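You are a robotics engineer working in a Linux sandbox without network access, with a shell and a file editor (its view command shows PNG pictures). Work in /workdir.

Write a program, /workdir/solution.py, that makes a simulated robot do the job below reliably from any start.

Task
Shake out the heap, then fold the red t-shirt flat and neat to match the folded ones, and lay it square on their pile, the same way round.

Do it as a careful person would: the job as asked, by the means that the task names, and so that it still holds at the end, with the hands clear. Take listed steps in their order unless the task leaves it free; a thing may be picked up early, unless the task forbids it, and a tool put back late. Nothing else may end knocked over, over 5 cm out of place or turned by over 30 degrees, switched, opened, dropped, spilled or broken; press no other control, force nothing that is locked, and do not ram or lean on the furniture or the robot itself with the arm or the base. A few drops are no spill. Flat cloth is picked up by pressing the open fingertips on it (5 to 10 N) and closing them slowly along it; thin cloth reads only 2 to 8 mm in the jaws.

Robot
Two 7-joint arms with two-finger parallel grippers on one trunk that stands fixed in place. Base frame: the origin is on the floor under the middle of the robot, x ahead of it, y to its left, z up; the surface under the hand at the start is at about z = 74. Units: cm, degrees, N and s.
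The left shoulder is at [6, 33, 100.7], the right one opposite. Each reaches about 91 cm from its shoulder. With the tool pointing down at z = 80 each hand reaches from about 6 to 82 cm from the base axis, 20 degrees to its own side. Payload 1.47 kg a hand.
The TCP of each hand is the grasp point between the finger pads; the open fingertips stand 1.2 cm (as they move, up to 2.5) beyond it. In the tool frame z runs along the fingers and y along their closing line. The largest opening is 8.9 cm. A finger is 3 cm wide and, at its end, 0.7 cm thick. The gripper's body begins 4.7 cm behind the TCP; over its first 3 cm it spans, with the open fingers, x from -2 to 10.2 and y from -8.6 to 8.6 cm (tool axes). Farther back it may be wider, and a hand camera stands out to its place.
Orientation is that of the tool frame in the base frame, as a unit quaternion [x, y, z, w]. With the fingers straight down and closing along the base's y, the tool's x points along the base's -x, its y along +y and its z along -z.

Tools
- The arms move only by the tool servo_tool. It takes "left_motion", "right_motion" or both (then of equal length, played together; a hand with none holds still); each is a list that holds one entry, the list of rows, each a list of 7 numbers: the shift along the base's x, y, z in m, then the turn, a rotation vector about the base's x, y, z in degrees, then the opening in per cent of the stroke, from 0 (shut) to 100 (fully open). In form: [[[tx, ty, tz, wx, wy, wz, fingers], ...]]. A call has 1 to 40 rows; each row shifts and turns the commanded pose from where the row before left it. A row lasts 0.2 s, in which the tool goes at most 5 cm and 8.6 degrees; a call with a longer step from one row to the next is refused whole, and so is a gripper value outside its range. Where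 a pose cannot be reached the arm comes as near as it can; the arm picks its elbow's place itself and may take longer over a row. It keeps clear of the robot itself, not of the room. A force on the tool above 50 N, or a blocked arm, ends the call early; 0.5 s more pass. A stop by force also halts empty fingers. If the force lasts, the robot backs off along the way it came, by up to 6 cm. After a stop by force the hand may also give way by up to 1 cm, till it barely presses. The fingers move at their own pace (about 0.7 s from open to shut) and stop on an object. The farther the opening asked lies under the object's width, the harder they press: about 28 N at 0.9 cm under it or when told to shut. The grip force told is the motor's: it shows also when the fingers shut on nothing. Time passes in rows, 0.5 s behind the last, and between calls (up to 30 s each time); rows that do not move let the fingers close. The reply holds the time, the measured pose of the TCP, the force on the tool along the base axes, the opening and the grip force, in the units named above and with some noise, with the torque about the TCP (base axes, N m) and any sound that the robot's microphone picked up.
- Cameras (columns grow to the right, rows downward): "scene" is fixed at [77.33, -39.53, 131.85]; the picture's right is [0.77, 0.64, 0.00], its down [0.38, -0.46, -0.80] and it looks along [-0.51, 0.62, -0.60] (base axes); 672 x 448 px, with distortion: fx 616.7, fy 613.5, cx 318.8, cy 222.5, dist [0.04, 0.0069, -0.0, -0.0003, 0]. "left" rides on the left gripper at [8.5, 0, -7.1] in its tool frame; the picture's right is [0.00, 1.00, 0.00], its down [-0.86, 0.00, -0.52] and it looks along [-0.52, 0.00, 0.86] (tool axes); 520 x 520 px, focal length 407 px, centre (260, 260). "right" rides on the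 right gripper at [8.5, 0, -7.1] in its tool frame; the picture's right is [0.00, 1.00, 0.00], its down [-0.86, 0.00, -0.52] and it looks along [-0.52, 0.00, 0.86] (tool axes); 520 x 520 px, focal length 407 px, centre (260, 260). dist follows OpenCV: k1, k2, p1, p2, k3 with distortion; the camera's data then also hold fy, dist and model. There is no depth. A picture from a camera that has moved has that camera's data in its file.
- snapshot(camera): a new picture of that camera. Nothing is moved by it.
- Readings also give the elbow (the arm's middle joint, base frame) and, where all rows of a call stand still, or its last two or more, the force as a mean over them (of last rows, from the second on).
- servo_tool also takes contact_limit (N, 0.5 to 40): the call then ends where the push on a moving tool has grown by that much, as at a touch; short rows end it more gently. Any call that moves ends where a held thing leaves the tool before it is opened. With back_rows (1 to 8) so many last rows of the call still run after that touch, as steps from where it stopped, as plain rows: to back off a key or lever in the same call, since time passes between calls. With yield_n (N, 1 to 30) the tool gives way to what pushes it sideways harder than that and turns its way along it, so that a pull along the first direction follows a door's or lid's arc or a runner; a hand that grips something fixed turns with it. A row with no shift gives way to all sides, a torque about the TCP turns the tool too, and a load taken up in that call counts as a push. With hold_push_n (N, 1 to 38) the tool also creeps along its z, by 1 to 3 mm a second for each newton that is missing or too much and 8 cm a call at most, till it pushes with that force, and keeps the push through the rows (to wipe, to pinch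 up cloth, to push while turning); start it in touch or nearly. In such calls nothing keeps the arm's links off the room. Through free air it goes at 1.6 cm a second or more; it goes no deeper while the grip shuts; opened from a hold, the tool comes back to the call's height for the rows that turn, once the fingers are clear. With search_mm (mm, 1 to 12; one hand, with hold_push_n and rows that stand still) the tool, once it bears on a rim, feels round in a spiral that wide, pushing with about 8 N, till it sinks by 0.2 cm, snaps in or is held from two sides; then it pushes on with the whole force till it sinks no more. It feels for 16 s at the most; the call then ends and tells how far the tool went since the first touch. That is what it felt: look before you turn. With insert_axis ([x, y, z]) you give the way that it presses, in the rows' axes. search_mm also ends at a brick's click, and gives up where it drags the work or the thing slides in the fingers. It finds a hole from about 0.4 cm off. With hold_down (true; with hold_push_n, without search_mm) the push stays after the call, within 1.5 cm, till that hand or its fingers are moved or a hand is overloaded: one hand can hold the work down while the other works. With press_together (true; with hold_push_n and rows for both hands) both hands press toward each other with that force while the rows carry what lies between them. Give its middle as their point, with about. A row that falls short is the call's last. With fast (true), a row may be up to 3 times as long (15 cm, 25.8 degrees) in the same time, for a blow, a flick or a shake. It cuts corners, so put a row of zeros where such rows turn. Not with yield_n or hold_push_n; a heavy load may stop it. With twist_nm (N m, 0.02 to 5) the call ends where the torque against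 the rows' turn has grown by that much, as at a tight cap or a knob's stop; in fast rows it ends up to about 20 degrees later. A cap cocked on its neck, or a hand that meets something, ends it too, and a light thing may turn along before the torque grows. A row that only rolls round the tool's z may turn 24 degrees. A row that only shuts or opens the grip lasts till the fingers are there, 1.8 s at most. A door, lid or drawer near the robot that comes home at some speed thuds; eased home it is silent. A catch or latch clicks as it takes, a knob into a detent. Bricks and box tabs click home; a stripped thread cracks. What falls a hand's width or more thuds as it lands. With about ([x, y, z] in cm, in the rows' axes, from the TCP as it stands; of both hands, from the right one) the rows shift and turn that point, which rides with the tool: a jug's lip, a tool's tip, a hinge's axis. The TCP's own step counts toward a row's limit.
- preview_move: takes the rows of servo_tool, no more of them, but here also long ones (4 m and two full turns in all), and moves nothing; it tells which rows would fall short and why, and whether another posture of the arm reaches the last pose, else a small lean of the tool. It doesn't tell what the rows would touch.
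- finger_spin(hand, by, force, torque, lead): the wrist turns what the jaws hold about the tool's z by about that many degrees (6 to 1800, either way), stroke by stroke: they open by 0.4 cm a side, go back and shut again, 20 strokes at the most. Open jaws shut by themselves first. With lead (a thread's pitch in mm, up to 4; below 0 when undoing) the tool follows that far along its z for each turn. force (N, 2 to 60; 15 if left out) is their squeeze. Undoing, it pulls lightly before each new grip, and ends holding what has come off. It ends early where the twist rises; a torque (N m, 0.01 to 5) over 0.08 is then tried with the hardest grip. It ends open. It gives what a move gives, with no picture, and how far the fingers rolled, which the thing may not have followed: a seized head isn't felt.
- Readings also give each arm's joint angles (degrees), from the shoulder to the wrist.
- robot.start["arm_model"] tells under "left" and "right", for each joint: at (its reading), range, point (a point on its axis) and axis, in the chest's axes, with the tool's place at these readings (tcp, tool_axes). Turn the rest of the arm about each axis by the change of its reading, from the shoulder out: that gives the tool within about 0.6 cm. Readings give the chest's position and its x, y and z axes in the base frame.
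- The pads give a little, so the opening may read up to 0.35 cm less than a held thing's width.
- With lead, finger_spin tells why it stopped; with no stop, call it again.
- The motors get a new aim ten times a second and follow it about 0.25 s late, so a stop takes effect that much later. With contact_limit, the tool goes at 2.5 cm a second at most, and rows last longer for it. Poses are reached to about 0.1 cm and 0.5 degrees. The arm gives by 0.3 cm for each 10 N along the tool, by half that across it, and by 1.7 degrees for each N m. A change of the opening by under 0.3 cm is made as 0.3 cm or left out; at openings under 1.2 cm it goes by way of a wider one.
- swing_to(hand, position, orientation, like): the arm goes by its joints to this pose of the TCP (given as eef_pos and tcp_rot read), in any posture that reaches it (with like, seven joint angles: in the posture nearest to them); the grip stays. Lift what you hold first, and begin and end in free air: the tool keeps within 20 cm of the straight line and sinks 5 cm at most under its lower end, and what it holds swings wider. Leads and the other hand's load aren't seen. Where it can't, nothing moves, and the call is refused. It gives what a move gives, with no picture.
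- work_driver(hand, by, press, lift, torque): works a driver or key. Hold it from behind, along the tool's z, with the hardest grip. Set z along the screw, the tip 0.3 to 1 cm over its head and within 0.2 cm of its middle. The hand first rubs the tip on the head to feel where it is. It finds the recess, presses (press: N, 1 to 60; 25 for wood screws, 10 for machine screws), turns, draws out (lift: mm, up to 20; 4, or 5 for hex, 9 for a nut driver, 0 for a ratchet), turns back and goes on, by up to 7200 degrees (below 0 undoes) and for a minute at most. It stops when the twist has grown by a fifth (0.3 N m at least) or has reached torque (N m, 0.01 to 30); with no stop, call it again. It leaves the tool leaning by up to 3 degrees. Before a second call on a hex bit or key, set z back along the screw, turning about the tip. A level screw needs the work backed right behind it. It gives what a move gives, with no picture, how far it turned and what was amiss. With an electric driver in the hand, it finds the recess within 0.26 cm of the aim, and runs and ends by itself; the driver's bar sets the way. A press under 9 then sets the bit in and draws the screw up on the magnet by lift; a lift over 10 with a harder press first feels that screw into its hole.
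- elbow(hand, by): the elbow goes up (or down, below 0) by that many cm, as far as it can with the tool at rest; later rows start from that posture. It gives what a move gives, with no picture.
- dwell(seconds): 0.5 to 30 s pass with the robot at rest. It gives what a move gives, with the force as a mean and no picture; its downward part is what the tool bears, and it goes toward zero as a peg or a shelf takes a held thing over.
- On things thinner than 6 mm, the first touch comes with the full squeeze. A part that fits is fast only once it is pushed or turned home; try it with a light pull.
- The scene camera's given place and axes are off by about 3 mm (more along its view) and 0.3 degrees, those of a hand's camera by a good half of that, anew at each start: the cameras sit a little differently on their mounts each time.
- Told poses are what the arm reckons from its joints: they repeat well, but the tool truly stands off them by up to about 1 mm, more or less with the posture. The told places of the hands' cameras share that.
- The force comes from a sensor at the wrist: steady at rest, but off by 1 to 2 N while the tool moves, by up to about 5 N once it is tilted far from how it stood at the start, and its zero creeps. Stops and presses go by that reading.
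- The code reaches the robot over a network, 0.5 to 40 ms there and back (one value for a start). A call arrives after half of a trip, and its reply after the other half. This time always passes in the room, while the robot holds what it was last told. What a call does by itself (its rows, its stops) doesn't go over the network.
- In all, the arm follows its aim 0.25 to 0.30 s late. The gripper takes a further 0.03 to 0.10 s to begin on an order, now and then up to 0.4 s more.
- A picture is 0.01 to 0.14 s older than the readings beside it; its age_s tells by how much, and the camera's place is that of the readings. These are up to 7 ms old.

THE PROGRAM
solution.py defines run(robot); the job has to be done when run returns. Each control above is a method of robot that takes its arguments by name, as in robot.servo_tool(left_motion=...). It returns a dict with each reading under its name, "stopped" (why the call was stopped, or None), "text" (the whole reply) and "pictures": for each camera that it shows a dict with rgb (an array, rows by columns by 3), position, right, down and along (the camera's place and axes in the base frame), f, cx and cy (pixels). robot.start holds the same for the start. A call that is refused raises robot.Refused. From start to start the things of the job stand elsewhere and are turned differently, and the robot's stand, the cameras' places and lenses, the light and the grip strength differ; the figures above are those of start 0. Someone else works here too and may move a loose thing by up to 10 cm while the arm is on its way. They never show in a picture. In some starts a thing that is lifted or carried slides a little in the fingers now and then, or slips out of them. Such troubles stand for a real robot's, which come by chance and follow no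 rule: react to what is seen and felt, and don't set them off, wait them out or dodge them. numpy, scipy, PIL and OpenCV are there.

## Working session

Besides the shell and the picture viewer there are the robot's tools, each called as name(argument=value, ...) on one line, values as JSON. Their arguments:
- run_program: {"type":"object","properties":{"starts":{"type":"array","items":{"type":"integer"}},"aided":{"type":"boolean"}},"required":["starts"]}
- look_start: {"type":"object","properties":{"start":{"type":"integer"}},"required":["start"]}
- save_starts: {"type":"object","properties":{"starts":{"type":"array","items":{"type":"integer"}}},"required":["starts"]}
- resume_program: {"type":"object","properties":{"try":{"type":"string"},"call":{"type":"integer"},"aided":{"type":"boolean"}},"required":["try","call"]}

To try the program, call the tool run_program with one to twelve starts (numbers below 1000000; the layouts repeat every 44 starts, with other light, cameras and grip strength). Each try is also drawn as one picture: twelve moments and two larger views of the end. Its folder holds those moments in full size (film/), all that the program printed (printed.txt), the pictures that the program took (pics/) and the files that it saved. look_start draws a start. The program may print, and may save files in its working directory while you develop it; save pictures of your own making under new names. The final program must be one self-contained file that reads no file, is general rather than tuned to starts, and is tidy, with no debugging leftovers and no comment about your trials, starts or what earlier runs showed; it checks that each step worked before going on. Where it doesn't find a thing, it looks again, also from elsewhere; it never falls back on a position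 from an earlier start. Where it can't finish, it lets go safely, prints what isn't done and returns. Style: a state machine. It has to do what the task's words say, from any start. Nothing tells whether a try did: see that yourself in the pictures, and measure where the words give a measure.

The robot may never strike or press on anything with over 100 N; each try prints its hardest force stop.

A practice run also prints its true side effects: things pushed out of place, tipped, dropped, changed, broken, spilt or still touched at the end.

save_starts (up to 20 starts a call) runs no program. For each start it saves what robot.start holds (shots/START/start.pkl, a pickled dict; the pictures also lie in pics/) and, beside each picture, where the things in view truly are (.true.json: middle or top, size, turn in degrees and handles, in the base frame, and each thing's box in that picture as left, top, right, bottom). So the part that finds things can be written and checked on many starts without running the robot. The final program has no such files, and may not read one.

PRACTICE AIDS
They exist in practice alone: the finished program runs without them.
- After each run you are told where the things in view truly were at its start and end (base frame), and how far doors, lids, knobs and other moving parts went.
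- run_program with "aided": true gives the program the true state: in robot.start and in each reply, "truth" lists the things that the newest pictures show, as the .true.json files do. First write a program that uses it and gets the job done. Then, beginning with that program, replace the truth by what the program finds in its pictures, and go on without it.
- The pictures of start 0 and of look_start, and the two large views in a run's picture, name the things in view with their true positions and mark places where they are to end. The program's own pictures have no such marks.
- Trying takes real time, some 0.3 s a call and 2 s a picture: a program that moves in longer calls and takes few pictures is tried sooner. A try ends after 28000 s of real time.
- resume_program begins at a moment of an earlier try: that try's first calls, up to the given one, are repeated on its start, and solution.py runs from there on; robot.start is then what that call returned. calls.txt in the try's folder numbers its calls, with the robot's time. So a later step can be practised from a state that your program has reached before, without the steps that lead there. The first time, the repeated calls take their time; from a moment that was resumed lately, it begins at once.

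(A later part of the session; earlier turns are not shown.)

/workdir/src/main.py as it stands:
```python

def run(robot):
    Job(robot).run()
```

```bash
cd /workdir && cat build.sh && wc -l src/*.py && cat src/lib.py
```

```text
#!/bin/bash
cd /workdir; cat src/lib.py src/job.py src/dev.py ${1:-src/main.py} > solution.py; python3 -c "import solution"; date
   88 src/base.py
   54 src/dev.py
   77 src/e2.py
  396 src/job.py
   32 src/kin.py
  335 src/lib.py
    3 src/main.py
  985 total
import numpy as np
import cv2
from scipy import ndimage
from scipy.spatial import cKDTree
from scipy.spatial.transform import Rotation as Rot

SIDES = ('left', 'right')
OTHER = {'left': 'right', 'right': 'left'}
SIGN = {'left': 1.0, 'right': -1.0}
TABLE_Z = 74.0
STROKE = 8.9
FINGERS_DOWN = Rot.from_quat([1, 0, 0, 0])


def vec(*v):
    return np.array(v, float)


def unit(v):
    return np.asarray(v, float) / max(np.linalg.norm(v), 1e-9)


def at(xy, z):
    return vec(xy[0], xy[1], z)


def perp(v):
    return vec(-v[1], v[0])


def heading(v):
    return float(np.degrees(np.arctan2(v[1], v[0])))


def direction(deg):
    return vec(np.cos(np.radians(deg)), np.sin(np.radians(deg)))


def wrap(deg):
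    return (deg + 180.0) % 360.0 - 180.0


def aim(azimuth=0.0, tilt=0.0, spin=0.0):
    """Fingers down, then leaning by tilt toward the azimuth, with the camera on top."""
    return Rot.from_euler('ZYZ', [azimuth, -tilt, spin], degrees=True) * FINGERS_DOWN


def tip_length(opening):
    """How far the fingertips stand beyond the TCP at an opening in cm."""
    return np.sqrt(5.5 ** 2 - (opening / 2 - 0.87) ** 2) - 3.0


def shoulder(side):
    return vec(6, 33 * SIGN[side], 100.7)


def stretch(side, p, rot):
    """Distance from the shoulder to the wrist for a pose; the arm is straight at 65 cm."""
    z = rot.apply([0, 0, 1])
    d = p - 24.7 * z - shoulder(side)
    along = d @ z
    return float(np.hypot(np.linalg.norm(d - along * z) - 7.6, along))


class Hands:
    """Moves the two hands along paths of poses."""

    def __init__(self, robot):
        self.robot = robot
        self.state = dict(robot.start)
        self.opening = {s: (self.width(s) if self.state[s + '_finger_force'] < 5 else 0.0) for s in SIDES}

    def pos(self, side):
        return np.array(self.state[side + '_eef_pos'], float)

    def rot(self, side):
        return Rot.from_quat(self.state[side + '_tcp_rot'])

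    def force(self, side):
        return np.array(self.state[side + '_force'], float)

    def width(self, side):
        return float(self.state[side + '_grip_width'])

    def call(self, name, **arguments):
        reply = getattr(self.robot, name)(**arguments)
        self.state.update(reply)
        return reply

    def picture(self, camera):
        return self.call('snapshot', camera=camera)['pictures'][camera]

    def play(self, poses, **options):
        """poses: for each hand a list of (position, rotation, opening), one for each row."""
        rows = {}
        for side, track in poses.items():
            p, q = self.pos(side), self.rot(side)
            rows[side] = []
            for position, rotation, opening in track:
                turn = (rotation * q.inv()).as_rotvec(degrees=True)
                percent = np.clip(100 * opening / STROKE, 0, 100)
                rows[side].append([float(v) for v in (*((position - p) / 100), *turn, percent)])
                p, q = position, rotation
            self.opening[side] = track[-1][2]
        for first in range(0, len(rows[side]), 40):
            reply = self.call('servo_tool', **{s + '_motion': [r[first:first + 40]] for s, r in rows.items()}, **options)
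            if reply['stopped']:
                return False
        return True

    def follow(self, paths, step=4.8, rest=0, **options):
        """paths: for each hand equally many waypoints (position, rotation[, opening]); None keeps a value."""
        turn = 24.0 if options.get('fast') else 8.2
        now = {s: (self.pos(s), self.rot(s), self.opening[s]) for s in paths}
        poses = {s: [] for s in paths}
        for points in zip(*paths.values()):
            goal, count = {}, 1
            for side, point in zip(paths, points):
                point = list(point) + [None] * (3 - len(point))
                p, q, w = (old if new is None else new for old, new in zip(now[side], point))
                goal[side] = (np.array(p, float), q, w)
                angle = np.degrees((q * now[side][1].inv()).magnitude())
                count = max(count, int(np.ceil(np.linalg.norm(p - now[side][0]) / step)), int(np.ceil(angle / turn)))
            for side, (p, q, w) in goal.items():
                p0, q0, _ = now[side]
                axis = (q * q0.inv()).as_rotvec()
                poses[side] += [(p0 + t * (p - p0), Rot.from_rotvec(t * axis) * q0, w) for t in np.arange(1, count + 1) / count]
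            now = goal
        for side in poses:
            poses[side] += [now[side]] * rest
        done = self.play(poses, **options)
        return done and all(np.linalg.norm(self.pos(s) - now[s][0]) < 1.5 for s in paths)


# ---------------------------------------------------------------- pictures

CELL = 0.25
X0, X1, Y0, Y1 = 5.0, 105.0, -85.0, 75.0
GRID_X = np.arange(X0, X1, CELL)
GRID_Y = np.arange(Y0, Y1, CELL)
FINGER_OUTLINE = np.array([(0, 385), (52, 308), (104, 308), (124, 395), (80, 520), (0, 520)])


def project(pic, points):
    d = np.asarray(points, float) - pic['position']
    depth = np.maximum(d @ pic['along'], 1e-3)
    u, v = d @ pic['right'] / depth, d @ pic['down'] / depth
    if 'dist' in pic:
        r2 = u * u + v * v
        gain = 1 + pic['dist'][0] * r2 + pic['dist'][1] * r2 * r2
        u, v = u * gain, v * gain
    return pic['cx'] + pic['f'] * u, pic['cy'] + pic.get('fy', pic['f']) * v


def redness(rgb):
    rgb = rgb.astype(np.float32)
    return (rgb[..., 0] - rgb[..., 1]) / (rgb[..., 0] + rgb[..., 1] + 12)


def plan_view(pictures, z):
    """The pictures of the hand cameras as one map of the plane at height z (rows: x, columns: y)."""
    grid = np.stack(np.broadcast_arrays(GRID_X[:, None], GRID_Y[None, :], z), -1)
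    colour = np.zeros(grid.shape, np.uint8)
    best = np.zeros(grid.shape[:2], np.float32)
    for pic in pictures:
        clear = np.ones(pic['rgb'].shape[:2], np.uint8)
        cv2.fillPoly(clear, [FINGER_OUTLINE, FINGER_OUTLINE * (-1, 1) + (520, 0)], 0)
        u, v = (c.astype(np.float32) for c in project(pic, grid))
        seen = cv2.remap(clear, u, v, cv2.INTER_NEAREST)
        score = seen / np.linalg.norm(grid - pic['position'], axis=-1)
        better = score > best
        colour[better] = cv2.remap(pic['rgb'], u, v, cv2.INTER_LINEAR, borderMode=cv2.BORDER_REPLICATE)[better]
        best = np.maximum(best, score)
    return colour, best > 0


def cell_points(mask):
    i, j = np.nonzero(mask)
    return np.stack([GRID_X[i], GRID_Y[j]], 1)


def blobs(mask, least=20.0):
    """Connected parts of a map mask of at least so many square cm, the largest first."""
    count, labels, stats, _ = cv2.connectedComponentsWithStats(mask.astype(np.uint8), connectivity=4)
    order = [k for k in np.argsort(-stats[:, 4]) if k and stats[k, 4] * CELL ** 2 >= least]
    return [labels == k for k in order]


def cells(points):
    points = np.atleast_2d(points)
    i = np.clip(np.round((points[:, 0] - X0) / CELL).astype(int), 0, len(GRID_X) - 1)
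    j = np.clip(np.round((points[:, 1] - Y0) / CELL).astype(int), 0, len(GRID_Y) - 1)
    return i, j


def polygon_mask(points, margin=0.0):
    mask = np.zeros((len(GRID_X), len(GRID_Y)), np.uint8)
    i, j = cells(points)
    cv2.fillPoly(mask, [np.stack([j, i], 1)], 1)
    return grown(mask, margin)


def grown(mask, margin):
    return cv2.distanceTransform((mask == 0).astype(np.uint8), cv2.DIST_L2, 3) * CELL <= margin


def normals_of(ring, reach):
    tangent = np.roll(ring, -reach, 0) - np.roll(ring, reach, 0)
    turning = np.sign(np.sum(ring[:, 0] * tangent[:, 1] - ring[:, 1] * tangent[:, 0]))
    return turning * tangent[:, ::-1] * (1, -1) / np.maximum(np.linalg.norm(tangent, axis=1, keepdims=True), 1e-6)


def rim(mask, known):
    """Points of a blob's outline and their outward normals, where the map shows what lies beyond."""
    contour = max(cv2.findContours(mask.astype(np.uint8), cv2.RETR_EXTERNAL, cv2.CHAIN_APPROX_NONE)[0], key=len)[:, 0]
    ring = ndimage.uniform_filter1d(np.stack([GRID_X[contour[:, 1]], GRID_Y[contour[:, 0]]], 1), 3, axis=0, mode='wrap')
    normals = normals_of(ring, 4)
    ring = ring + normals * CELL / 2
    keep = known[cells(ring + 0.6 * normals)] & (np.arange(len(ring)) % 2 == 0)
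    return ring[keep], normals[keep]


class Frame:
    """A garment's place on the table: its first axis points to the collar, its second to the left of that."""

    def __init__(self, origin, angle):
        self.origin, self.angle = np.array(origin, float), wrap(angle)
        self.up = direction(angle)
        self.axes = np.stack([self.up, perp(self.up)])

    def world(self, points):
        return self.origin + np.asarray(points, float) @ self.axes

    def local(self, points):
        return (np.asarray(points, float) - self.origin) @ self.axes.T


class Outline:
    """A symmetric garment outline, given by its left half, that can be fitted to the rim of a blob."""

    def __init__(self, half):
        half = np.array(half, float)
        self.corners = np.vstack([half, half[-2:0:-1] * (1, -1)])
        closed = np.vstack([self.corners, self.corners[:1]])
        run = np.r_[0, np.cumsum(np.linalg.norm(np.diff(closed, axis=0), axis=1))]
        steps = np.arange(0, run[-1], 0.5)
        self.points = np.stack([np.interp(steps, run, closed[:, k]) for k in (0, 1)], 1)
        self.normals = normals_of(self.points, 2)
        self.tree = cKDTree(np.hstack([self.points, 2.5 * self.normals]))

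    def guesses(self, points, normals, count=8):
        """The frames for which most pairs of like-directed outline points vote."""
        points, normals = points[::3], normals[::3]
        found = []
        for angle in range(0, 360, 5):
            axes = Frame((0, 0), angle).axes
            i, j = np.nonzero(normals @ (self.normals[::3] @ axes).T > 0.95)
            shift = points[i] - self.points[::3][j] @ axes
            low = shift.min(0)
            index = ((shift - low) / 1.5).astype(int)
            votes = np.zeros(index.max(0) + 1, np.float32)
            np.add.at(votes, tuple(index.T), 1)
            votes = cv2.GaussianBlur(votes, (3, 3), 0.8)
            peak = np.unravel_index(votes.argmax(), votes.shape)
            found.append((votes.max(), Frame(low + 1.5 * (np.array(peak) + 0.5), angle)))
        chosen = []
        for _, frame in sorted(found, key=lambda item: -item[0]):
            if all(abs(wrap(frame.angle - other.angle)) > 12 for other in chosen):
                chosen.append(frame)
        return chosen[:count]

    def refine(self, frame, points, normals, weights=1.0):
        for scale in (2.5, 2.0, 1.5, 1.2, 1.0, 0.8, 0.8, 0.8):
            local = frame.local(points)
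            distance, k = self.tree.query(np.hstack([local, 2.5 * normals @ frame.axes.T]))
            n = self.normals[k]
            w = np.sqrt(np.exp(-0.5 * (distance / (1.5 * scale)) ** 2) * weights)
            design = np.column_stack([n, local[:, 0] * n[:, 1] - local[:, 1] * n[:, 0]]) * w[:, None]
            error = np.sum((local - self.points[k]) * n, 1) * w
            step = np.linalg.solve(design.T @ design + np.diag([0.1, 0.1, 10.0]), design.T @ error)
            frame = Frame(frame.world(step[:2]), frame.angle + np.degrees(step[2]))
        return frame

    def misses(self, frame, points, normals):
        """For each point of the outline, how far it is from a rim point that faces the same way."""
        tree = cKDTree(np.hstack([frame.local(points), 2.5 * normals @ frame.axes.T]))
        return tree.query(np.hstack([self.points, 2.5 * self.normals]))[0]

    def fit(self, mask, known, outside_cost=0.15):
        """The best frame, and a score: cm of matched outline less a cost for cloth outside it."""
        points, normals = rim(mask, known)
        best = (None, -np.inf)
        for frame in self.guesses(points, normals):
            frame = self.refine(frame, points, normals)
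            matched = 0.5 * np.sum(np.exp(-0.5 * (self.misses(frame, points, normals) / 1.3) ** 2))
            outside = np.sum(mask & ~polygon_mask(frame.world(self.corners), 2.0)) * CELL ** 2
            best = max(best, (frame, matched - outside_cost * outside), key=lambda item: item[1])
        return best


# Outlines in cm. The shirt's origin is between the tips of its collar, a folded one's at its middle.
SHIRT_LENGTH, BODY_HALF = 68.3, 24.0
FOLD_WIDTH, FOLD_LENGTH = 28.0, 36.2
COLLAR = [(-2.1, 0), (-1.7, 4), (0, 7.5), (-1.6, 9.3)]
SHIRT = Outline(COLLAR + [(-5.0, 20.2), (-15.6, 37), (-28.9, 29.4), (-27.4, 24.3), (-SHIRT_LENGTH, BODY_HALF), (-SHIRT_LENGTH, 0)])
STRIP = Outline(COLLAR + [(-3.1, FOLD_WIDTH / 2), (-SHIRT_LENGTH, FOLD_WIDTH / 2), (-SHIRT_LENGTH, 0)])
FOLDED = Outline([(15.9, 0), (16.2, 4), (17.4, 7.2), (16.0, 8.7), (14.7, 13.7), (-17.4, 13.3), (-17.9, 0)])
PILE_Z = 77.7


class Table:
    """The near, far and left edges of the table top."""

    def __init__(self, pictures):
        colour, seen = plan_view(pictures, TABLE_Z)
        light = np.where(seen & (redness(colour) < 0.22), colour[..., 2].astype(float), np.nan)
        self.near = self.edge(light[:, (GRID_Y > 14) & (GRID_Y < 40)], GRID_X, 14, 45, +1)
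        self.far = self.edge(light[:, (GRID_Y > 0) & (GRID_Y < 40)], GRID_X, self.near + 45, self.near + 68, -1)
        rows = (GRID_X > self.near + 22) & (GRID_X < self.far - 3)
        self.left = self.edge(light[rows].T, GRID_Y, 30, 72, -1)

    @staticmethod
    def edge(light, axis, low, high, sign):
        change = np.nan_to_num(sign * (light[4:] - light[:-4]) / (light[4:] + light[:-4] + 30)).mean(1)
        where = axis[2:-2]
        return float(where[np.argmax(np.where((where > low) & (where < high), change, -np.inf))])

    def region(self, margin):
        x, y = GRID_X[:, None], GRID_Y[None, :]
        return (x > self.near - margin) & (x < self.far + 3) & (y < self.left + margin)


def red_blobs(colour, region, least):
    red = (redness(cv2.GaussianBlur(colour, (3, 3), 0.6)) > 0.25) & region
    return blobs(ndimage.binary_fill_holes(ndimage.binary_opening(red)), least)
```

```bash
cd /workdir && cat src/job.py
```

```text
# ---------------------------------------------------------------- the job

REACH = 60.5
PILE_GYRATION = 14.0


class Slipped(Exception):
    """A hand came up empty or lost the cloth."""


def leaning(side, p, yaw, lean=(0.0, 0.0)):
    """The tool turned to yaw with its fingers leaning by lean (degrees toward x and y), and outward as far as reach needs."""
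    outward = unit(p[:2] - shoulder(side)[:2])
    leans = [lean + extra * outward for extra in sorted(range(-45, 110, 3), key=abs)]
    options = [aim(heading(v), np.linalg.norm(v), yaw - heading(v)) for v in leans]
    return min(options, key=lambda rot: abs(stretch(side, p, rot) - np.clip(stretch(side, p, rot), 19.0, REACH)))


def pinch_stance(side, xy, closing, later_turn=0.0):
    """Yaw and lean that put both fingertips down at xy, closing as nearly as reach allows along closing."""
    outward = heading(xy - shoulder(side)[:2])
    options = []
    for flip in (90, -90):
        for twist in range(-90, 91, 10):
            yaw = heading(closing) + flip + twist
            spin = wrap(yaw - outward)
            wind = max(abs(spin), abs(wrap(yaw - outward) + later_turn))
            for tilt in range(0, 61, 10):
                if wind < 150 and stretch(side, at(xy, 80), aim(yaw, tilt)) < REACH + 1:
                    options.append((abs(twist) + 0.5 * tilt + 0.05 * wind, outward + spin, tilt))
                    break
    return min(options)[1:] if options else (outward, 60)


def plan_push(pile, goal):
    """The one push on an edge of the pile that takes it nearest to the goal: the place, its direction and the pile's poses on the way."""
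    shift, turn = pile.local(goal.origin), np.radians(wrap(goal.angle - pile.angle))
    travel = np.arange(0.5, 34, 0.5)
    best = (np.inf,)
    for inward, depth, offsets in ((90, 14.2, range(-8, 12)), (-90, 14.2, range(-11, 9)), (0, 18.0, range(-7, 8)), (180, 17.5, [0])):
        for offset in offsets:
            place = offset * direction(inward + 90) - depth * direction(inward)
            for slant in range(-20, 21, 5):
                way = direction(inward + slant)
                angle = travel * (perp(place) @ way) / PILE_GYRATION ** 2
                chord = travel * np.sinc(angle / (2 * np.pi))
                moved = chord[:, None] * direction(inward + slant + np.degrees(angle) / 2).T
                cost = np.hypot(np.linalg.norm(moved - shift, axis=1), 12 * (angle - turn)) + 0.02 * abs(slant)
                k = int(np.argmin(cost))
                if cost[k] < best[0]:
                    best = (cost[k], place, inward, [Frame(pile.world(moved[i]), pile.angle + np.degrees(angle[i])) for i in range(k % 4, k + 1, 4)])
    return best[1:]


class View:
    """What the hand cameras show of the shirt."""

    def __init__(self, pictures, table, pile, z=TABLE_Z + 0.4):
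        self.colour, seen = plan_view(pictures, z)
        self.known = seen & table.region(8)
        if pile:
            self.known &= ~polygon_mask(pile.world(FOLDED.corners), 3.0)
        parts = red_blobs(self.colour, self.known, 40)
        self.mask = parts[0] if parts else None
        self.points = cell_points(self.mask) if parts else None

    def tip(self, score, inset=2.5):
        """A place to pinch just inside the end of the cloth that scores highest, and the way that end points."""
        end = self.points[np.argmax(score)]
        way = unit(end - self.points[np.linalg.norm(self.points - end, axis=1) < 8].mean(0))
        return end - inset * way, way

    def lane(self, point, way):
        """How far the cloth reaches behind and ahead of a point along a line through it."""
        offsets = self.points - point
        along = offsets[np.abs(offsets @ perp(way)) < 0.5] @ way
        return (along.min(), along.max()) if len(along) else (0.0, 0.0)

    def print_area(self):
        inner = ~grown(~self.mask, 1.0)
        return np.sum(inner & (redness(self.colour) < 0.2)) * CELL ** 2


class Job:
    def __init__(self, robot):
        self.hands = Hands(robot)
        self.table = self.pile = self.view = self.frame = None
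        self.yaw = {s: 0.0 for s in SIDES}

    # ---- looking

    def lookout(self, side):
        near, left = (self.table.near, self.table.left) if self.table else (27.0, 52.0)
        return vec(near + 17, left - (22 if side == 'left' else 60), 133), aim(0, 40), STROKE

    def look(self, z=TABLE_Z + 0.4):
        self.hands.follow({s: [self.lookout(s)] for s in SIDES})
        self.view = View([self.hands.picture(s) for s in SIDES], self.table, self.pile, z)
        return self.view

    def find_pile(self, picture, z=PILE_Z):
        colour, seen = plan_view([picture], z)
        fits = [FOLDED.fit(m, seen, 0.005) for m in red_blobs(colour, self.table.region(6), 500)]
        frame, score = max(fits, key=lambda item: item[1], default=(None, 0))
        print('pile', frame.origin, frame.angle, score)
        note(self, 'pile', polys=[frame.world(FOLDED.corners)], colour=colour)
        return frame if score > 50 else None

    def look_at_pile(self, expected, z=PILE_Z):
        above = at(expected.origin - (6, 0), 133)
        self.hands.follow({'right': [(above, aim(0, 34), STROKE)]})
        return self.find_pile(self.hands.picture('right'), z)

    def free_middle(self):
        """The middle of the free stretch of table between the pile and the table's left edge."""
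        right = max(self.pile.world(FOLDED.corners)[:, 1].max(), self.table.left - 80)
        return (self.table.left + right) / 2

    # ---- handling

    def pinch(self, spots, opening=5.0, later_turn=0.0, floor=TABLE_Z):
        """spots: for each hand the place and the closing direction. Presses the fingertips down and shuts them."""
        hands, paths = self.hands, {}
        for side, (xy, closing) in spots.items():
            self.yaw[side], tilt = pinch_stance(side, xy, closing, later_turn)
            rot = aim(self.yaw[side], tilt)
            low = at(xy, floor + 0.9 + 1.5 * np.sin(np.radians(tilt))) - tip_length(opening) * rot.apply([0, 0, 1])
            above = low + vec(0, 0, 12)
            paths[side] = [(above, leaning(side, above, self.yaw[side], tilt * direction(self.yaw[side])), opening), (low + vec(0, 0, 4), rot), (low, rot)]
        hands.follow(paths)
        rest = {s: hands.force(s)[2] for s in spots}
        press = dict(hold_push_n=7.0, insert_axis=[0, 0, -1])
        for _ in range(4):
            hands.follow({s: [(None, None)] for s in spots}, rest=3, **press)
            if all(hands.force(s)[2] - rest[s] > 4 for s in spots):
                break
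        for _ in range(4):
            closing = {s: [(hands.pos(s) + vec(0, 0, 0.04 * k), hands.rot(s), max(hands.width(s) * (1 - k / 5) - 0.5 * (hands.width(s) < 1.5), 0))
                           for k in range(1, 6)] for s in spots}
            if hands.play(closing, **press):
                break

    def carry(self, paths, lean=None, **options):
        """paths: for each hand the waypoints of its grip; lean: for each hand how its fingers are to lean."""
        lean = lean or {}
        self.hands.follow({s: [(vec(*p), leaning(s, vec(*p), self.yaw[s], lean.get(s, (0, 0)))) for p in points] for s, points in paths.items()}, **options)
        if any(self.hands.width(s) < 0.08 for s in paths):
            raise Slipped

    def held_line(self):
        """The way from the right hand's grip to the left one's."""
        return (self.hands.pos('left') - self.hands.pos('right'))[:2]

    def carry_line(self, middles, span, across=vec(0, 1), **options):
        """Carries the held edge, which runs from the right hand along across, through the given places of its middle."""
        self.carry({s: [vec(*m) + at(SIGN[s] * span / 2 * across, 0) for m in middles] for s in SIDES}, **options)

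    def swing_line(self, middle, span, across=vec(0, 1), lean=None):
        """Takes the held edge to a new middle and turns it, and the hands with it, till it runs along across."""
        hands, lean = self.hands, lean or {}
        start, angle = (hands.pos('left') + hands.pos('right')) / 2, heading(self.held_line())
        turn = wrap(heading(across) - angle)
        paths = {s: [] for s in SIDES}
        for t in np.linspace(0, 1, 2 + int(abs(turn) / 15))[1:]:
            for side in SIDES:
                p = start + t * (middle - start) + at(SIGN[side] * span / 2 * direction(angle + t * turn), 0)
                paths[side].append((p, leaning(side, p, self.yaw[side] + t * turn, lean.get(side, (0, 0)))))
        hands.follow(paths)
        for side in SIDES:
            self.yaw[side] += turn

    def raise_hands(self, sides, by):
        self.carry({s: [self.hands.pos(s) + vec(0, 0, by)] for s in sides})

    def tighten(self, most, force=3.5):
        """Draws the hands apart till the cloth between them is taut; returns their distance."""
        hands, across = self.hands, at(unit(self.held_line()), 0)
        hands.follow({s: [(hands.pos(s) + SIGN[s] * most / 2 * across, None)] for s in SIDES}, contact_limit=force)
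        return float(np.linalg.norm(self.held_line()))

    def shake(self, sides, times, depth=12.0):
        hands = self.hands
        hands.play({s: [(hands.pos(s) - vec(0, 0, dz), hands.rot(s), 0.0) for dz in (depth, 0) * times + (0,)] for s in sides}, fast=True)

    def let_go(self, sides, opening=4.5):
        hands = self.hands
        hands.follow({s: [(hands.pos(s) + vec(0, 0, 0.05), None, opening)] for s in sides}, rest=1)
        hands.follow({s: [(hands.pos(s) + vec(0, 0, 9) - 3 * hands.rot(s).apply([0, 0, 1]), None)] for s in sides})

    def push_pile(self, goal):
        """One push with the open fingertips against the lowest shirt; returns where the pile should be then."""
        hands = self.hands
        place, inward, poses = plan_push(self.pile, goal)

        def stance(frame, gap, lift=0.0):
            rot = aim(frame.angle + inward, 20)
            return at(frame.world(place - gap * direction(inward)), TABLE_Z + 0.9 + lift) - tip_length(STROKE) * rot.apply([0, 0, 1]), rot, STROKE

        above = stance(self.pile, 5.0, 14)
        yaw = wrap(self.pile.angle + inward)
        hands.follow({'right': [((hands.pos('right') + above[0]) / 2, aim(yaw / 2, 20)), above, stance(self.pile, 5.0)]})
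        hands.follow({'right': [stance(frame, 1.4) for frame in [self.pile] + poses]}, step=2.2)
        hands.follow({'right': [stance(poses[-1], 4.0), stance(poses[-1], 4.5, 14), (stance(poses[-1], 4.5, 24)[0], aim(yaw / 2, 20))]})
        say('push', inward, place, '->', poses[-1].origin, round(poses[-1].angle))
        return poses[-1]

    def slide_pile(self, goal, z, near_enough):
        for _ in range(5):
            if np.linalg.norm(self.pile.origin - goal.origin) < near_enough and abs(wrap(self.pile.angle - goal.angle)) < 2.5 * near_enough:
                return True
            self.pile = self.look_at_pile(self.push_pile(goal), z)
            say('  at', self.pile.origin, round(self.pile.angle), 'goal', goal.origin, round(goal.angle))
        return False

    # ---- states

    def survey(self):
        hands = self.hands
        for side in SIDES:
            position, rot, _ = self.lookout(side)
            position[1] = 22 if side == 'left' else -42
            hands.call('swing_to', hand=side, position=position.tolist(), orientation=rot.as_quat().tolist(), like=[0, -20, 0, 90, 0, 70, 0])
        pictures = [hands.picture(s) for s in SIDES]
        self.table = Table(pictures)
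        print('table', vars(self.table))
        self.pile = self.find_pile(pictures[1])
        return 'shake_out'

    def shake_out(self):
        hands, table = self.hands, self.table
        view = self.look()
        middle = view.points.mean(0)
        spot, way = view.tip(np.linalg.norm(view.points - middle, axis=1))
        note(self, 'heap', spots=[spot])
        self.pinch({'right': (spot, perp(way))}, 6.0)
        x = float(np.clip(table.near + 20, 42, 49))
        y = self.free_middle() - 12
        self.raise_hands(['right'], 14)
        self.yaw['right'] = 30.0
        aside = vec(40, y + 50, 135)
        hands.follow({'left': [(aside, aim(0, 50))]})
        self.carry({'right': [at(spot, 112), (x, y, 162)]})
        self.shake(['right'], 3)
        self.carry({'right': [(x, y, 152), (x, y - 34, 116)]})
        hands.follow({'left': [(vec(x - 3, y + 14, 122), aim(0, 35))]})
        view = self.view = View([hands.picture('left')], table, self.pile)
        spot, way = view.tip(np.linalg.norm(view.points - hands.pos('right')[:2], axis=1), 2.2)
        note(self, 'tail', spots=[spot])
        self.pinch({'left': (spot, perp(way))}, 5.0)
        self.raise_hands(['left'], 15)
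        self.yaw = {'left': 0.0, 'right': 0.0}
        y = self.free_middle()
        self.carry_line([(x + 4, y, 132)], 66)
        span = self.tighten(20) - 3
        say('D span', span + 3)
        self.carry_line([(x + 4, y, 132)], span)
        self.shake(SIDES, 2)
        end = max(table.near + 5, 30)
        y = min(y, table.left - 6 - span / 2)
        self.carry_line([(end + 43, y, 120), (end + 6, y, 86), (end, y, 80)], span)
        self.let_go(['right'])
        return 'spread'

    def spread(self):
        hands, table = self.hands, self.table
        hands.follow({'right': [self.lookout('right')]})
        view = self.view = View([hands.picture('right')], table, self.pile)
        frame, score = SHIRT.fit(view.mask, view.known)
        held = frame.local(hands.pos('left')[:2])
        flank = np.sign(held[1])
        top = frame.world((-7.3, 20.0 * flank))
        say('D fit', frame.origin, round(frame.angle), round(score), 'held', held, 'print', view.print_area())
        note(self, 'diag', polys=[frame.world(SHIRT.corners)], spots=[top])
        turn = wrap(90 - heading(hands.pos('left')[:2] - top))
        self.pinch({'right': (top, perp(frame.up))}, later_turn=turn)
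        y = self.free_middle() + 1.5
        self.raise_hands(SIDES, 9)
        self.yaw['left'] = -turn
        self.swing_line(vec(42, y, 138), 53)
        span = self.tighten(14) - 1.5
        say('L span', span + 1.5)
        self.carry_line([(42, y, 138)], span)
        self.shake(SIDES, 2)
        start, end = max(table.near - 8, 26), min(table.far - 8, 79)
        self.carry_line([(start, y, 134), (start, y, 120), (end - 5, y, 83), (end, y, 78)], span)
        self.let_go(SIDES)
        return 'fold_half'

    def fold_half(self):
        table, hands = self.table, self.hands
        view = self.look()
        points, normals = rim(view.mask, view.known)
        frame = Frame((view.lane(vec(0, points[:, 1].min() + 25), vec(1, 0))[1] - 20, points[:, 1].min()), -90)
        frame = SHIRT.refine(frame, points, normals, frame.local(points)[:, 0] > -33)
        low, high = view.lane(frame.world((-55, 0)), perp(frame.up))
        up = unit(frame.origin - frame.world((-55, (low + high) / 2 + 1.0)))
        across = perp(up)
        middle = frame.origin - (FOLD_LENGTH - 0.7) * up
        low, high = view.lane(middle, across)
        spots = {'left': middle + (high - 2.0) * across, 'right': middle + (low + 2.0) * across}
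        span = high - low - 4.0
        say('L fit', frame.origin, round(frame.angle), round(heading(up)), 'length', vec(*view.lane(frame.origin, up)), 'sides', vec(low, high), 'print', view.print_area())
        note(self, 'flat', polys=[frame.world(SHIRT.corners)], spots=spots.values())
        middle = (spots['left'] + spots['right']) / 2
        goal = Frame((max(table.near + 4, 30), min(table.left - 26, 22)), 0)
        self.pinch({s: (spots[s], up) for s in SIDES}, 5.0, later_turn=wrap(goal.angle - heading(up)))
        self.carry_line([at(middle + 2 * up, 86), at(middle + 8 * up, 102), at(middle + 10 * up, 116)], span + 0.5, across)
        snap(self, 'scene')
        self.swing_line(at(goal.world((18, 0)), 118), span + 0.5, perp(goal.up))
        span = self.tighten(5, 2.5) - 0.5
        say('H span', round(span, 1))
        snap(self, 'scene')
        self.carry_line([at(goal.world((46, 0)), 115)], span, perp(goal.up))
        self.carry_line([at(goal.world((42, 0)), 106), at(goal.world((10, 0)), 82), at(goal.origin, 77.5)], span, perp(goal.up), lean={s: 25 * goal.up for s in SIDES})
        snap(self, 'scene')
        self.let_go(SIDES, 3.5)
        return 'draw_pile'

    def draw_pile(self):
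        view = self.look(TABLE_Z + 0.7)
        note(self, 'halved')
        self.home = self.pile = self.look_at_pile(self.pile)
        x = np.clip(self.table.near + 24, 50, 57)
        for y in range(-24, -45, -1):
            goal = Frame((x, y), -40)
            if not np.any(view.mask & polygon_mask(goal.world(FOLDED.corners), 3.5)):
                break
        self.slide_pile(goal, PILE_Z, 2.5)
        return 'fold_sides'

    def fold_sides(self):
        table, hands = self.table, self.hands
        view = self.look(TABLE_Z + 0.7)
        points, normals = rim(view.mask, view.known)
        near = points[points[:, 0] < points[:, 0].min() + 8]
        frame = Frame((points[:, 0].min() + FOLD_LENGTH, (near[:, 1].min() + near[:, 1].max()) / 2), 0)
        local = frame.local(points)
        frame = SHIRT.refine(frame, points, normals, (local[:, 0] > -8) & (np.abs(local[:, 1]) < 19))
        ends = [frame.world((0, v)) + view.lane(frame.world((0, v)), frame.up)[0] * frame.up for v in (-14, 14)]
        up = -perp(unit(ends[1] - ends[0]))
        line = frame.origin - FOLD_WIDTH / 2 * perp(up)
        low, high = view.lane(line, up)
        spots = {'left': line + (low + 2.0) * up, 'right': line + (high - 2.6) * up}
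        span = high - low - 4.6
        say('half', frame.origin, round(frame.angle), round(heading(up)), 'line', vec(low, high), 'sides', vec(*view.lane(frame.origin - 32 * up, perp(up))))
        note(self, 'half', polys=[frame.world(SHIRT.corners)], spots=spots.values())
        snap(self, 'scene')
        goal, floor = self.pile, PILE_Z + 0.2
        self.pinch({s: (spots[s], perp(up)) for s in SIDES}, 5.0, later_turn=wrap(goal.angle - heading(up)))
        middle = (spots['left'] + spots['right']) / 2
        lean = {'left': vec(0, -25), 'right': vec(0, 0)}
        self.carry_line([at(middle + 2 * perp(up), 86), at(middle + 8 * perp(up), 104)], span + 0.3, -up, lean=lean)
        u = low / 2 * 1.0 + 2.0 + span / 2 - 0.2
        place = lambda s, h: at(goal.world((u, s - FOLD_WIDTH / 2)), floor + h)
        self.swing_line(place(0, 57), span + 0.3, -goal.up, lean)
        span += 0.3
        say('P', 'widths', hands.width('left'), hands.width('right'), 'pull', (hands.force('right') - hands.force('left'))[:2] @ unit(self.held_line()) / 2)
        snap(self, 'scene')
        self.carry_line([place(4, 52), place(18, 37), place(30, 28), place(35, 27)], span, -goal.up, lean=lean)
        snap(self, 'scene')
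        self.carry_line([place(25, 27), place(12, 18), place(4, 7), place(1.5, 4)], span, -goal.up)
        snap(self, 'scene')
        self.let_go(SIDES, 3.5)
        return 'check'

    def check(self):
        hands, pile = self.hands, self.pile
        hands.follow({'left': [(vec(42, 15, 100), aim(-60, 80), STROKE)]})
        hands.follow({'right': [(at(pile.origin - (6, 0), 133), aim(0, 34), STROKE)]})
        view = self.view = View([hands.picture('right')], self.table, None, PILE_Z + 1.5)
        say('packet length', [vec(*view.lane(pile.world((0, v)), pile.up)) for v in (11, 7, -7, -11)],
            'width', [vec(*view.lane(pile.world((u, 0)), perp(pile.up))) for u in (-15, 0, 12)])
        note(self, 'packet', polys=[pile.world(FOLDED.corners)])
        snap(self, 'left')
        say('truth top', (truth(hands) or {}).get('top_z'))
        hands.follow({'left': [self.lookout('left')]})
        return 'return_pile'

    def return_pile(self):
        self.slide_pile(self.home, PILE_Z + 1.2, 1.8)
        self.hands.follow({'left': [(vec(46, 5, 100), aim(-70, 80), STROKE)]})
        snap(self, 'left')
        return 'done'

    def run(self, state='survey'):
        for _ in range(12):
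            if state == 'done':
                break
            print('STATE', state)
            try:
                state = getattr(self, state)()
            except Slipped:
                say('SLIPPED in', state)
                snap(self, 'scene', 'left', 'right')
                return
```

```bash
cd /workdir && cat src/dev.py src/main.py && cat tmp/fake.py tmp/f1.py tmp/mont.py tmp/main_a.py && ls runs
```

```text
# ---- development only
import time, pickle
np.set_printoptions(precision=1, suppress=True, linewidth=220)
T0 = time.time()
import builtins
def print(*a):
    with open('log.txt', 'a') as f: builtins.print(*a, file=f)
def say(*a):
    print(*a); builtins.print(*a)
_call = Hands.call
_N = [0]
def _logged(self, name, **a):
    t = time.time(); c = self.state['clock']
    r = _call(self, name, **a)
    _N[0] += 1
    s = self.state
    if name == 'snapshot':
        print(f"#{_N[0]} snap {a['camera']}")
        pickle.dump({'pic': r['pictures'][a['camera']], 'truth': r.get('truth'), 'state': {k: v for k, v in s.items() if k not in ('pictures', 'text', 'arm_model')}}, open(f"s{_N[0]:03d}_{a['camera']}.pkl", 'wb'))
        return r
    n = max([len(v[0]) for k, v in a.items() if k.endswith('_motion')] or [0])
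    o = {k: v for k, v in a.items() if not k.endswith('_motion') and name == 'servo_tool'}
    print(f"#{_N[0]} {name[:5]} n={n} {o or ''} t={s['clock']} (+{s['clock']-c:.1f}, wall {time.time()-t:.0f}/{time.time()-T0:.0f})", 'STOP ' + str(r['stopped']) if r.get('stopped') else '')
    for h in SIDES:
        if h + '_motion' in a or a.get('hand') == h:
            print(f"     {h[0]} {self.pos(h)} F{self.force(h)} w{self.width(h)} j{np.round(s[h+'_joint angles']).astype(int)} e{np.round(s[h+'_elbow']).astype(int)}")
    known = ('clock', 'left_', 'right_', 'chest', 'left joints allow', 'right joints allow')
    extra = [l for l in r['text'].split('\n') if not l.startswith(known)]
    if extra: print('     TEXT', ' | '.join(extra)[:400])
    return r
Hands.call = _logged
def truth(h):
    for t in h.state.get('truth') or []:
        if 'work' in t['name']: return t
def tell(h, tag=''):
    t = truth(h)
    print('==', tag, *([] if t is None else ['H', t['own_corners'][:2], 'S', t['own_corners'][2:], 'N', t['neck'], 'open', t['lies_open'], 'top', t['top_z']]))
def save_map(name, colour):
    cv2.imwrite(f'{_N[0]:03d}_{name}.png', colour[::-1, ::-1, ::-1])
def snap(job, *cams):
    for c in cams: job.hands.picture(c)
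    tell(job.hands)
def note(job, name, polys=(), spots=(), colour=None):
    tell(job.hands, name)
    S = 2
    im = cv2.resize(job.view.colour if colour is None else colour, None, fx=S, fy=S, interpolation=cv2.INTER_CUBIC)
    px = lambda P: np.round(((np.atleast_2d(P) - (X0, Y0)) / CELL * S + (S - 1) / 2)[:, ::-1]).astype(int)
    for P in polys: cv2.polylines(im, [px(P)], True, (0, 255, 0), 1)
    for p in spots: cv2.circle(im, tuple(int(v) for v in px(p)[0]), 4, (0, 255, 255), -1)
    t = job.table
    i0, i1 = max(int((t.near - 8 - X0) * 8), 0), int((t.far + 2 - X0) * 8)
    j1 = int((t.left + 6 - Y0) * 8); j0 = max(j1 - (1080 if name.startswith('p') else 760), 0)
    save_map(name, im[i0:i1, j0:j1])

def run(robot):
    Job(robot).run()
# kinematic stand-in for the robot, to catch crashes before spending simulator time
import sys, pickle, numpy as np, os
sys.path.insert(0,'/workdir')
from scipy.spatial.transform import Rotation as Rot
class Fake:
    class Refused(Exception): pass
    def __init__(s, pics, start='/workdir/shots/1/start.pkl'):
        s.start=pickle.load(open(start,'rb')); s.st={k:v for k,v in s.start.items() if k!='pictures'}; s.pics=list(pics)
    def out(s,**k): return {**s.st,'text':'','stopped':None,'pictures':{},**k}
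    def swing_to(s,hand,position,orientation,like=None):
        s.st[hand+'_eef_pos']=position; s.st[hand+'_tcp_rot']=orientation; return s.out()
    def servo_tool(s,**k):
        import solution as S
        for h in ('left','right'):
            for r in k.get(h+'_motion',[[]])[0]:
                m=3 if k.get('fast') else 1
                assert np.linalg.norm(r[:3])<=.05*m and np.linalg.norm(r[3:6])<=8.6*m,r
                s.st[h+'_eef_pos']=list(np.array(s.st[h+'_eef_pos'])+100*np.array(r[:3]))
                q=Rot.from_rotvec(r[3:6],degrees=True)*Rot.from_quat(s.st[h+'_tcp_rot']); s.st[h+'_tcp_rot']=list(q.as_quat())
                s.st[h+'_grip_width']=max(.3,r[6]*.089)
                d=S.stretch(h,np.array(s.st[h+'_eef_pos']),q)
                if d>63.5 or d<16: print('   REACH',h,np.round(s.st[h+'_eef_pos']),round(d,1))
            s.st[h+'_force']=[0,0,7 if 'hold_push_n' in k else 0]
        s.st['clock']+=0.5+.2*max(len(v[0]) for kk,v in k.items() if kk.endswith('motion'))
        return s.out()
    def dwell(s,seconds): return s.out()
    def snapshot(s,camera):
        if camera=='scene': return s.out(pictures={camera:s.start['pictures']['scene']})
        f=s.pics.pop(0) if len(s.pics)>2 else s.pics[camera=='right']
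        return s.out(pictures={camera:pickle.load(open(f,'rb'))['pic']})
import sys; sys.path[:0]=['/workdir','/workdir/tmp']
import fake, solution as S, pickle, numpy as np
r=fake.Fake(['/workdir/runs/007_start0/s045_left.pkl','/workdir/runs/007_start0/s046_right.pkl'])
r.start.update(pickle.load(open('/workdir/runs/007_start0/s046_right.pkl','rb'))['state']); r.st.update({k:v for k,v in r.start.items() if k!='pictures'})
S.run(r)
import sys, cv2, numpy as np, glob, os
def mont(files, h=400, W=2000, out='/workdir/tmp/m.png', label=True):
    ims=[]
    for f in files:
        im=cv2.imread(f) if isinstance(f,str) else f
        im=cv2.resize(im,(int(im.shape[1]*h/im.shape[0]),h),interpolation=cv2.INTER_AREA)
        if isinstance(f,str) and label: cv2.putText(im,f.split('runs/')[-1].replace('pics/','').replace('.png','').replace('start',''),(3,14),0,0.5,(0,255,255),1)
        ims.append(im)
    rows=[[]]
    for im in ims:
        if sum(i.shape[1] for i in rows[-1])+im.shape[1]>W: rows.append([])
        rows[-1].append(im)
    rows=[np.hstack(r) for r in rows]; w=max(r.shape[1] for r in rows)
    cv2.imwrite(out,np.vstack([np.pad(r,((0,0),(0,w-r.shape[1]),(0,0))) for r in rows]))
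if __name__=='__main__':
    mont(sys.argv[3:],int(sys.argv[1]),int(sys.argv[2]))

def resumed(robot, near, far, left, pile):
    job = Job(robot)
    job.table = Table.__new__(Table); job.table.near, job.table.far, job.table.left = near, far, left
    job.pile = Frame(pile[:2], pile[2])
    return job

def run(robot):
    resumed(robot, 30.0, 89.25, 52.75, (56.4, -51.2, -16)).run('fold_half')
002_start1
005_start0
006_start0
006_start1
007_start0
007_start1
007_start2
007_start9
008_start0
009_start0
010_start0
011_start0
012_start0
```

```bash
cd /workdir && ls runs/007_start0/*.pkl runs/012_start0/*.pkl runs/012_start0/*.png; cat runs/012_start0/log.txt | grep -v "^     [lr] " | head -80
```

```text
runs/007_start0/s003_left.pkl
runs/007_start0/s004_right.pkl
runs/007_start0/s006_left.pkl
runs/007_start0/s007_right.pkl
runs/007_start0/s017_left.pkl
runs/007_start0/s030_left.pkl
runs/007_start0/s031_right.pkl
runs/007_start0/s045_left.pkl
runs/007_start0/s046_right.pkl
runs/007_start0/s059_left.pkl
runs/007_start0/s060_right.pkl
runs/007_start0/s073_left.pkl
runs/007_start0/s074_right.pkl
runs/012_start0/003_flat.png
runs/012_start0/019_half.png
runs/012_start0/036_packet.png
runs/012_start0/film.png
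runs/012_start0/s002_left.pkl
runs/012_start0/s003_right.pkl
runs/012_start0/s008_scene.pkl
runs/012_start0/s011_scene.pkl
runs/012_start0/s014_scene.pkl
runs/012_start0/s018_left.pkl
runs/012_start0/s019_right.pkl
runs/012_start0/s020_scene.pkl
runs/012_start0/s027_scene.pkl
runs/012_start0/s029_scene.pkl
runs/012_start0/s031_scene.pkl
runs/012_start0/s035_left.pkl
runs/012_start0/s036_right.pkl
runs/012_start0/s037_scene.pkl
runs/012_start0/s039_left.pkl
STATE fold_half
#1 servo n=1  t=107.7 (+1.6, wall 1/1) 
#2 snap left
#3 snap right
L fit [ 63.1 -20.9] -85 -88 length [-66.5  -2. ] sides [-24.4  19.6] print 34.0625
== flat H [[80.7, 46.8, 74.5], [40.7, 45.3, 74.2]] S [[27.3, -8.3, 71.5], [70.4, -5.5, 74.1]] N [62.2, -18.9, 74.2] open 0.84 top 77.4
#4 servo n=15  t=112.1 (+4.4, wall 7/9) 
#5 servo n=4 {'hold_push_n': 7.0, 'insert_axis': [0, 0, -1]} t=113.5 (+1.4, wall 6/14) 
#6 servo n=5 {'hold_push_n': 7.0, 'insert_axis': [0, 0, -1]} t=116.6 (+3.1, wall 16/31) 
#7 servo n=9  t=119.9 (+3.3, wall 15/46) 
#8 snap scene
==  H [[81.1, 12.8, 84.6], [39.9, 8.6, 84.1]] S [[33.9, 4.9, 88.2], [86.7, 6.2, 90.9]] N [62.9, 4.3, 79.7] open 0.1 top 115.4
#9 servo n=17  t=124.0 (+4.1, wall 20/67) 
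#10 servo n=1 {'contact_limit': 2.5} t=125.7 (+1.7, wall 8/75) STOP stopped in row 1 (right hand): the force on the tool changed by as much as was asked; the commanded pose now lies on the row's line, as far along as the tool got
     TEXT stopped in row 1 (right hand): the force on the tool changed by as much as was asked; the commanded pose now lies on the row's line, as far along as the tool got
H span 43.8
#11 snap scene
==  H [[45.5, 39.2, 85.5], [47.5, 0.1, 87.0]] S [[52.2, -5.5, 90.7], [52.7, 45.9, 91.2]] N [52.1, 21.7, 82.1] open 0.09 top 117.5
#12 servo n=5  t=127.4 (+1.7, wall 9/85) 
#13 servo n=13  t=130.6 (+3.2, wall 18/102) 
#14 snap scene
==  H [[58.2, 40.6, 74.4], [59.6, 0.1, 74.2]] S [[55.7, -7.8, 74.1], [55.9, 47.9, 74.1]] N [67.9, 22.1, 74.2] open 0.52 top 77.5
#15 servo n=2  t=131.7 (+1.1, wall 5/108) 
#16 servo n=3  t=133.0 (+1.3, wall 5/114) 
STATE fold_sides
#17 servo n=12  t=136.1 (+3.1, wall 2/115) 
#18 snap left
#19 snap right
half [69.7 22.5] 2 0 line [-37.1  -2.4] sides [-26.6  21.9]
== half H [[58.2, 40.6, 74.4], [59.5, 0.2, 74.2]] S [[55.5, -7.7, 74.1], [55.8, 48.0, 74.1]] N [67.9, 22.1, 74.2] open 0.53 top 77.2
#20 snap scene
==  H [[58.2, 40.6, 74.4], [59.5, 0.2, 74.2]] S [[55.5, -7.7, 74.1], [55.8, 48.0, 74.1]] N [67.9, 22.1, 74.2] open 0.53 top 77.2
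#21 servo n=14  t=139.7 (+3.6, wall 4/121) 
#22 servo n=4 {'hold_push_n': 7.0, 'insert_axis': [0, 0, -1]} t=141.1 (+1.4, wall 7/128) 
#23 servo n=5 {'hold_push_n': 7.0, 'insert_axis': [0, 0, -1]} t=144.2 (+3.1, wall 18/146) 
#24 servo n=8  t=146.4 (+2.2, wall 23/169) 
#25 servo n=14  t=150.0 (+3.6, wall 23/192) 
#26 servo n=1 {'contact_limit': 2.5} t=151.2 (+1.2, wall 7/199) STOP stopped in row 1 (right hand): the force on the tool changed by as much as was asked; the commanded pose now lies on the row's line, as far along as the tool got
     TEXT stopped in row 1 (right hand): the force on the tool changed by as much as was asked; the commanded pose now lies on the row's line, as far along as the tool got
P span 31.4
#27 snap scene
==  H [[50.9, -37.0, 94.8], [56.6, -32.7, 117.7]] S [[52.6, -33.9, 109.6], [50.4, -29.5, 83.3]] N [64.7, -35.8, 117.3] open 0.08 top 131.0
#28 servo n=13  t=154.4 (+3.2, wall 25/225) 
#29 snap scene
==  H [[63.8, -16.2, 76.5], [71.1, -1.7, 87.7]] S [[67.2, -3.6, 79.2], [54.7, -22.0, 74.2]] N [79.3, -4.4, 87.2] open 0.22 top 100.6
#30 servo n=12  t=157.3 (+2.9, wall 25/251) 
#31 snap scene
==  H [[62.9, -18.0, 75.0], [60.9, -21.9, 74.6]] S [[61.6, -13.3, 75.0], [54.2, -22.7, 74.1]] N [68.9, -24.6, 74.2] open 0.28 top 79.5
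#32 servo n=2  t=158.5 (+1.2, wall 8/259) 
#33 servo n=3  t=159.8 (+1.3, wall 7/266) 
STATE check
#34 servo n=15  t=163.4 (+3.6, wall 2/268) 
#35 snap left
#36 snap right
packet [ 53.5 -17.4] -23 87 length [-19.6  16.5] width [array([-12.8,  12.1]), array([-13.5,  13.6]), array([-13.7,  13.7])]
== packet H [[62.9, -18.0, 75.0], [60.9, -21.8, 74.6]] S [[61.6, -13.3, 75.0], [54.2, -22.7, 74.1]] N [68.9, -24.6, 74.2] open 0.3 top 79.4
#37 snap scene
==  H [[62.9, -18.0, 75.0], [60.9, -21.8, 74.6]] S [[61.6, -13.3, 75.0], [54.2, -22.7, 74.1]] N [68.9, -24.6, 74.2] open 0.3 top 79.4
#38 servo n=10  t=166.2 (+2.8, wall 1/272) 
#39 snap left
==  H [[62.9, -18.0, 75.0], [60.9, -21.8, 74.6]] S [[61.6, -13.3, 75.0], [54.2, -22.7, 74.1]] N [68.9, -24.6, 74.2] open 0.3 top 79.4
```

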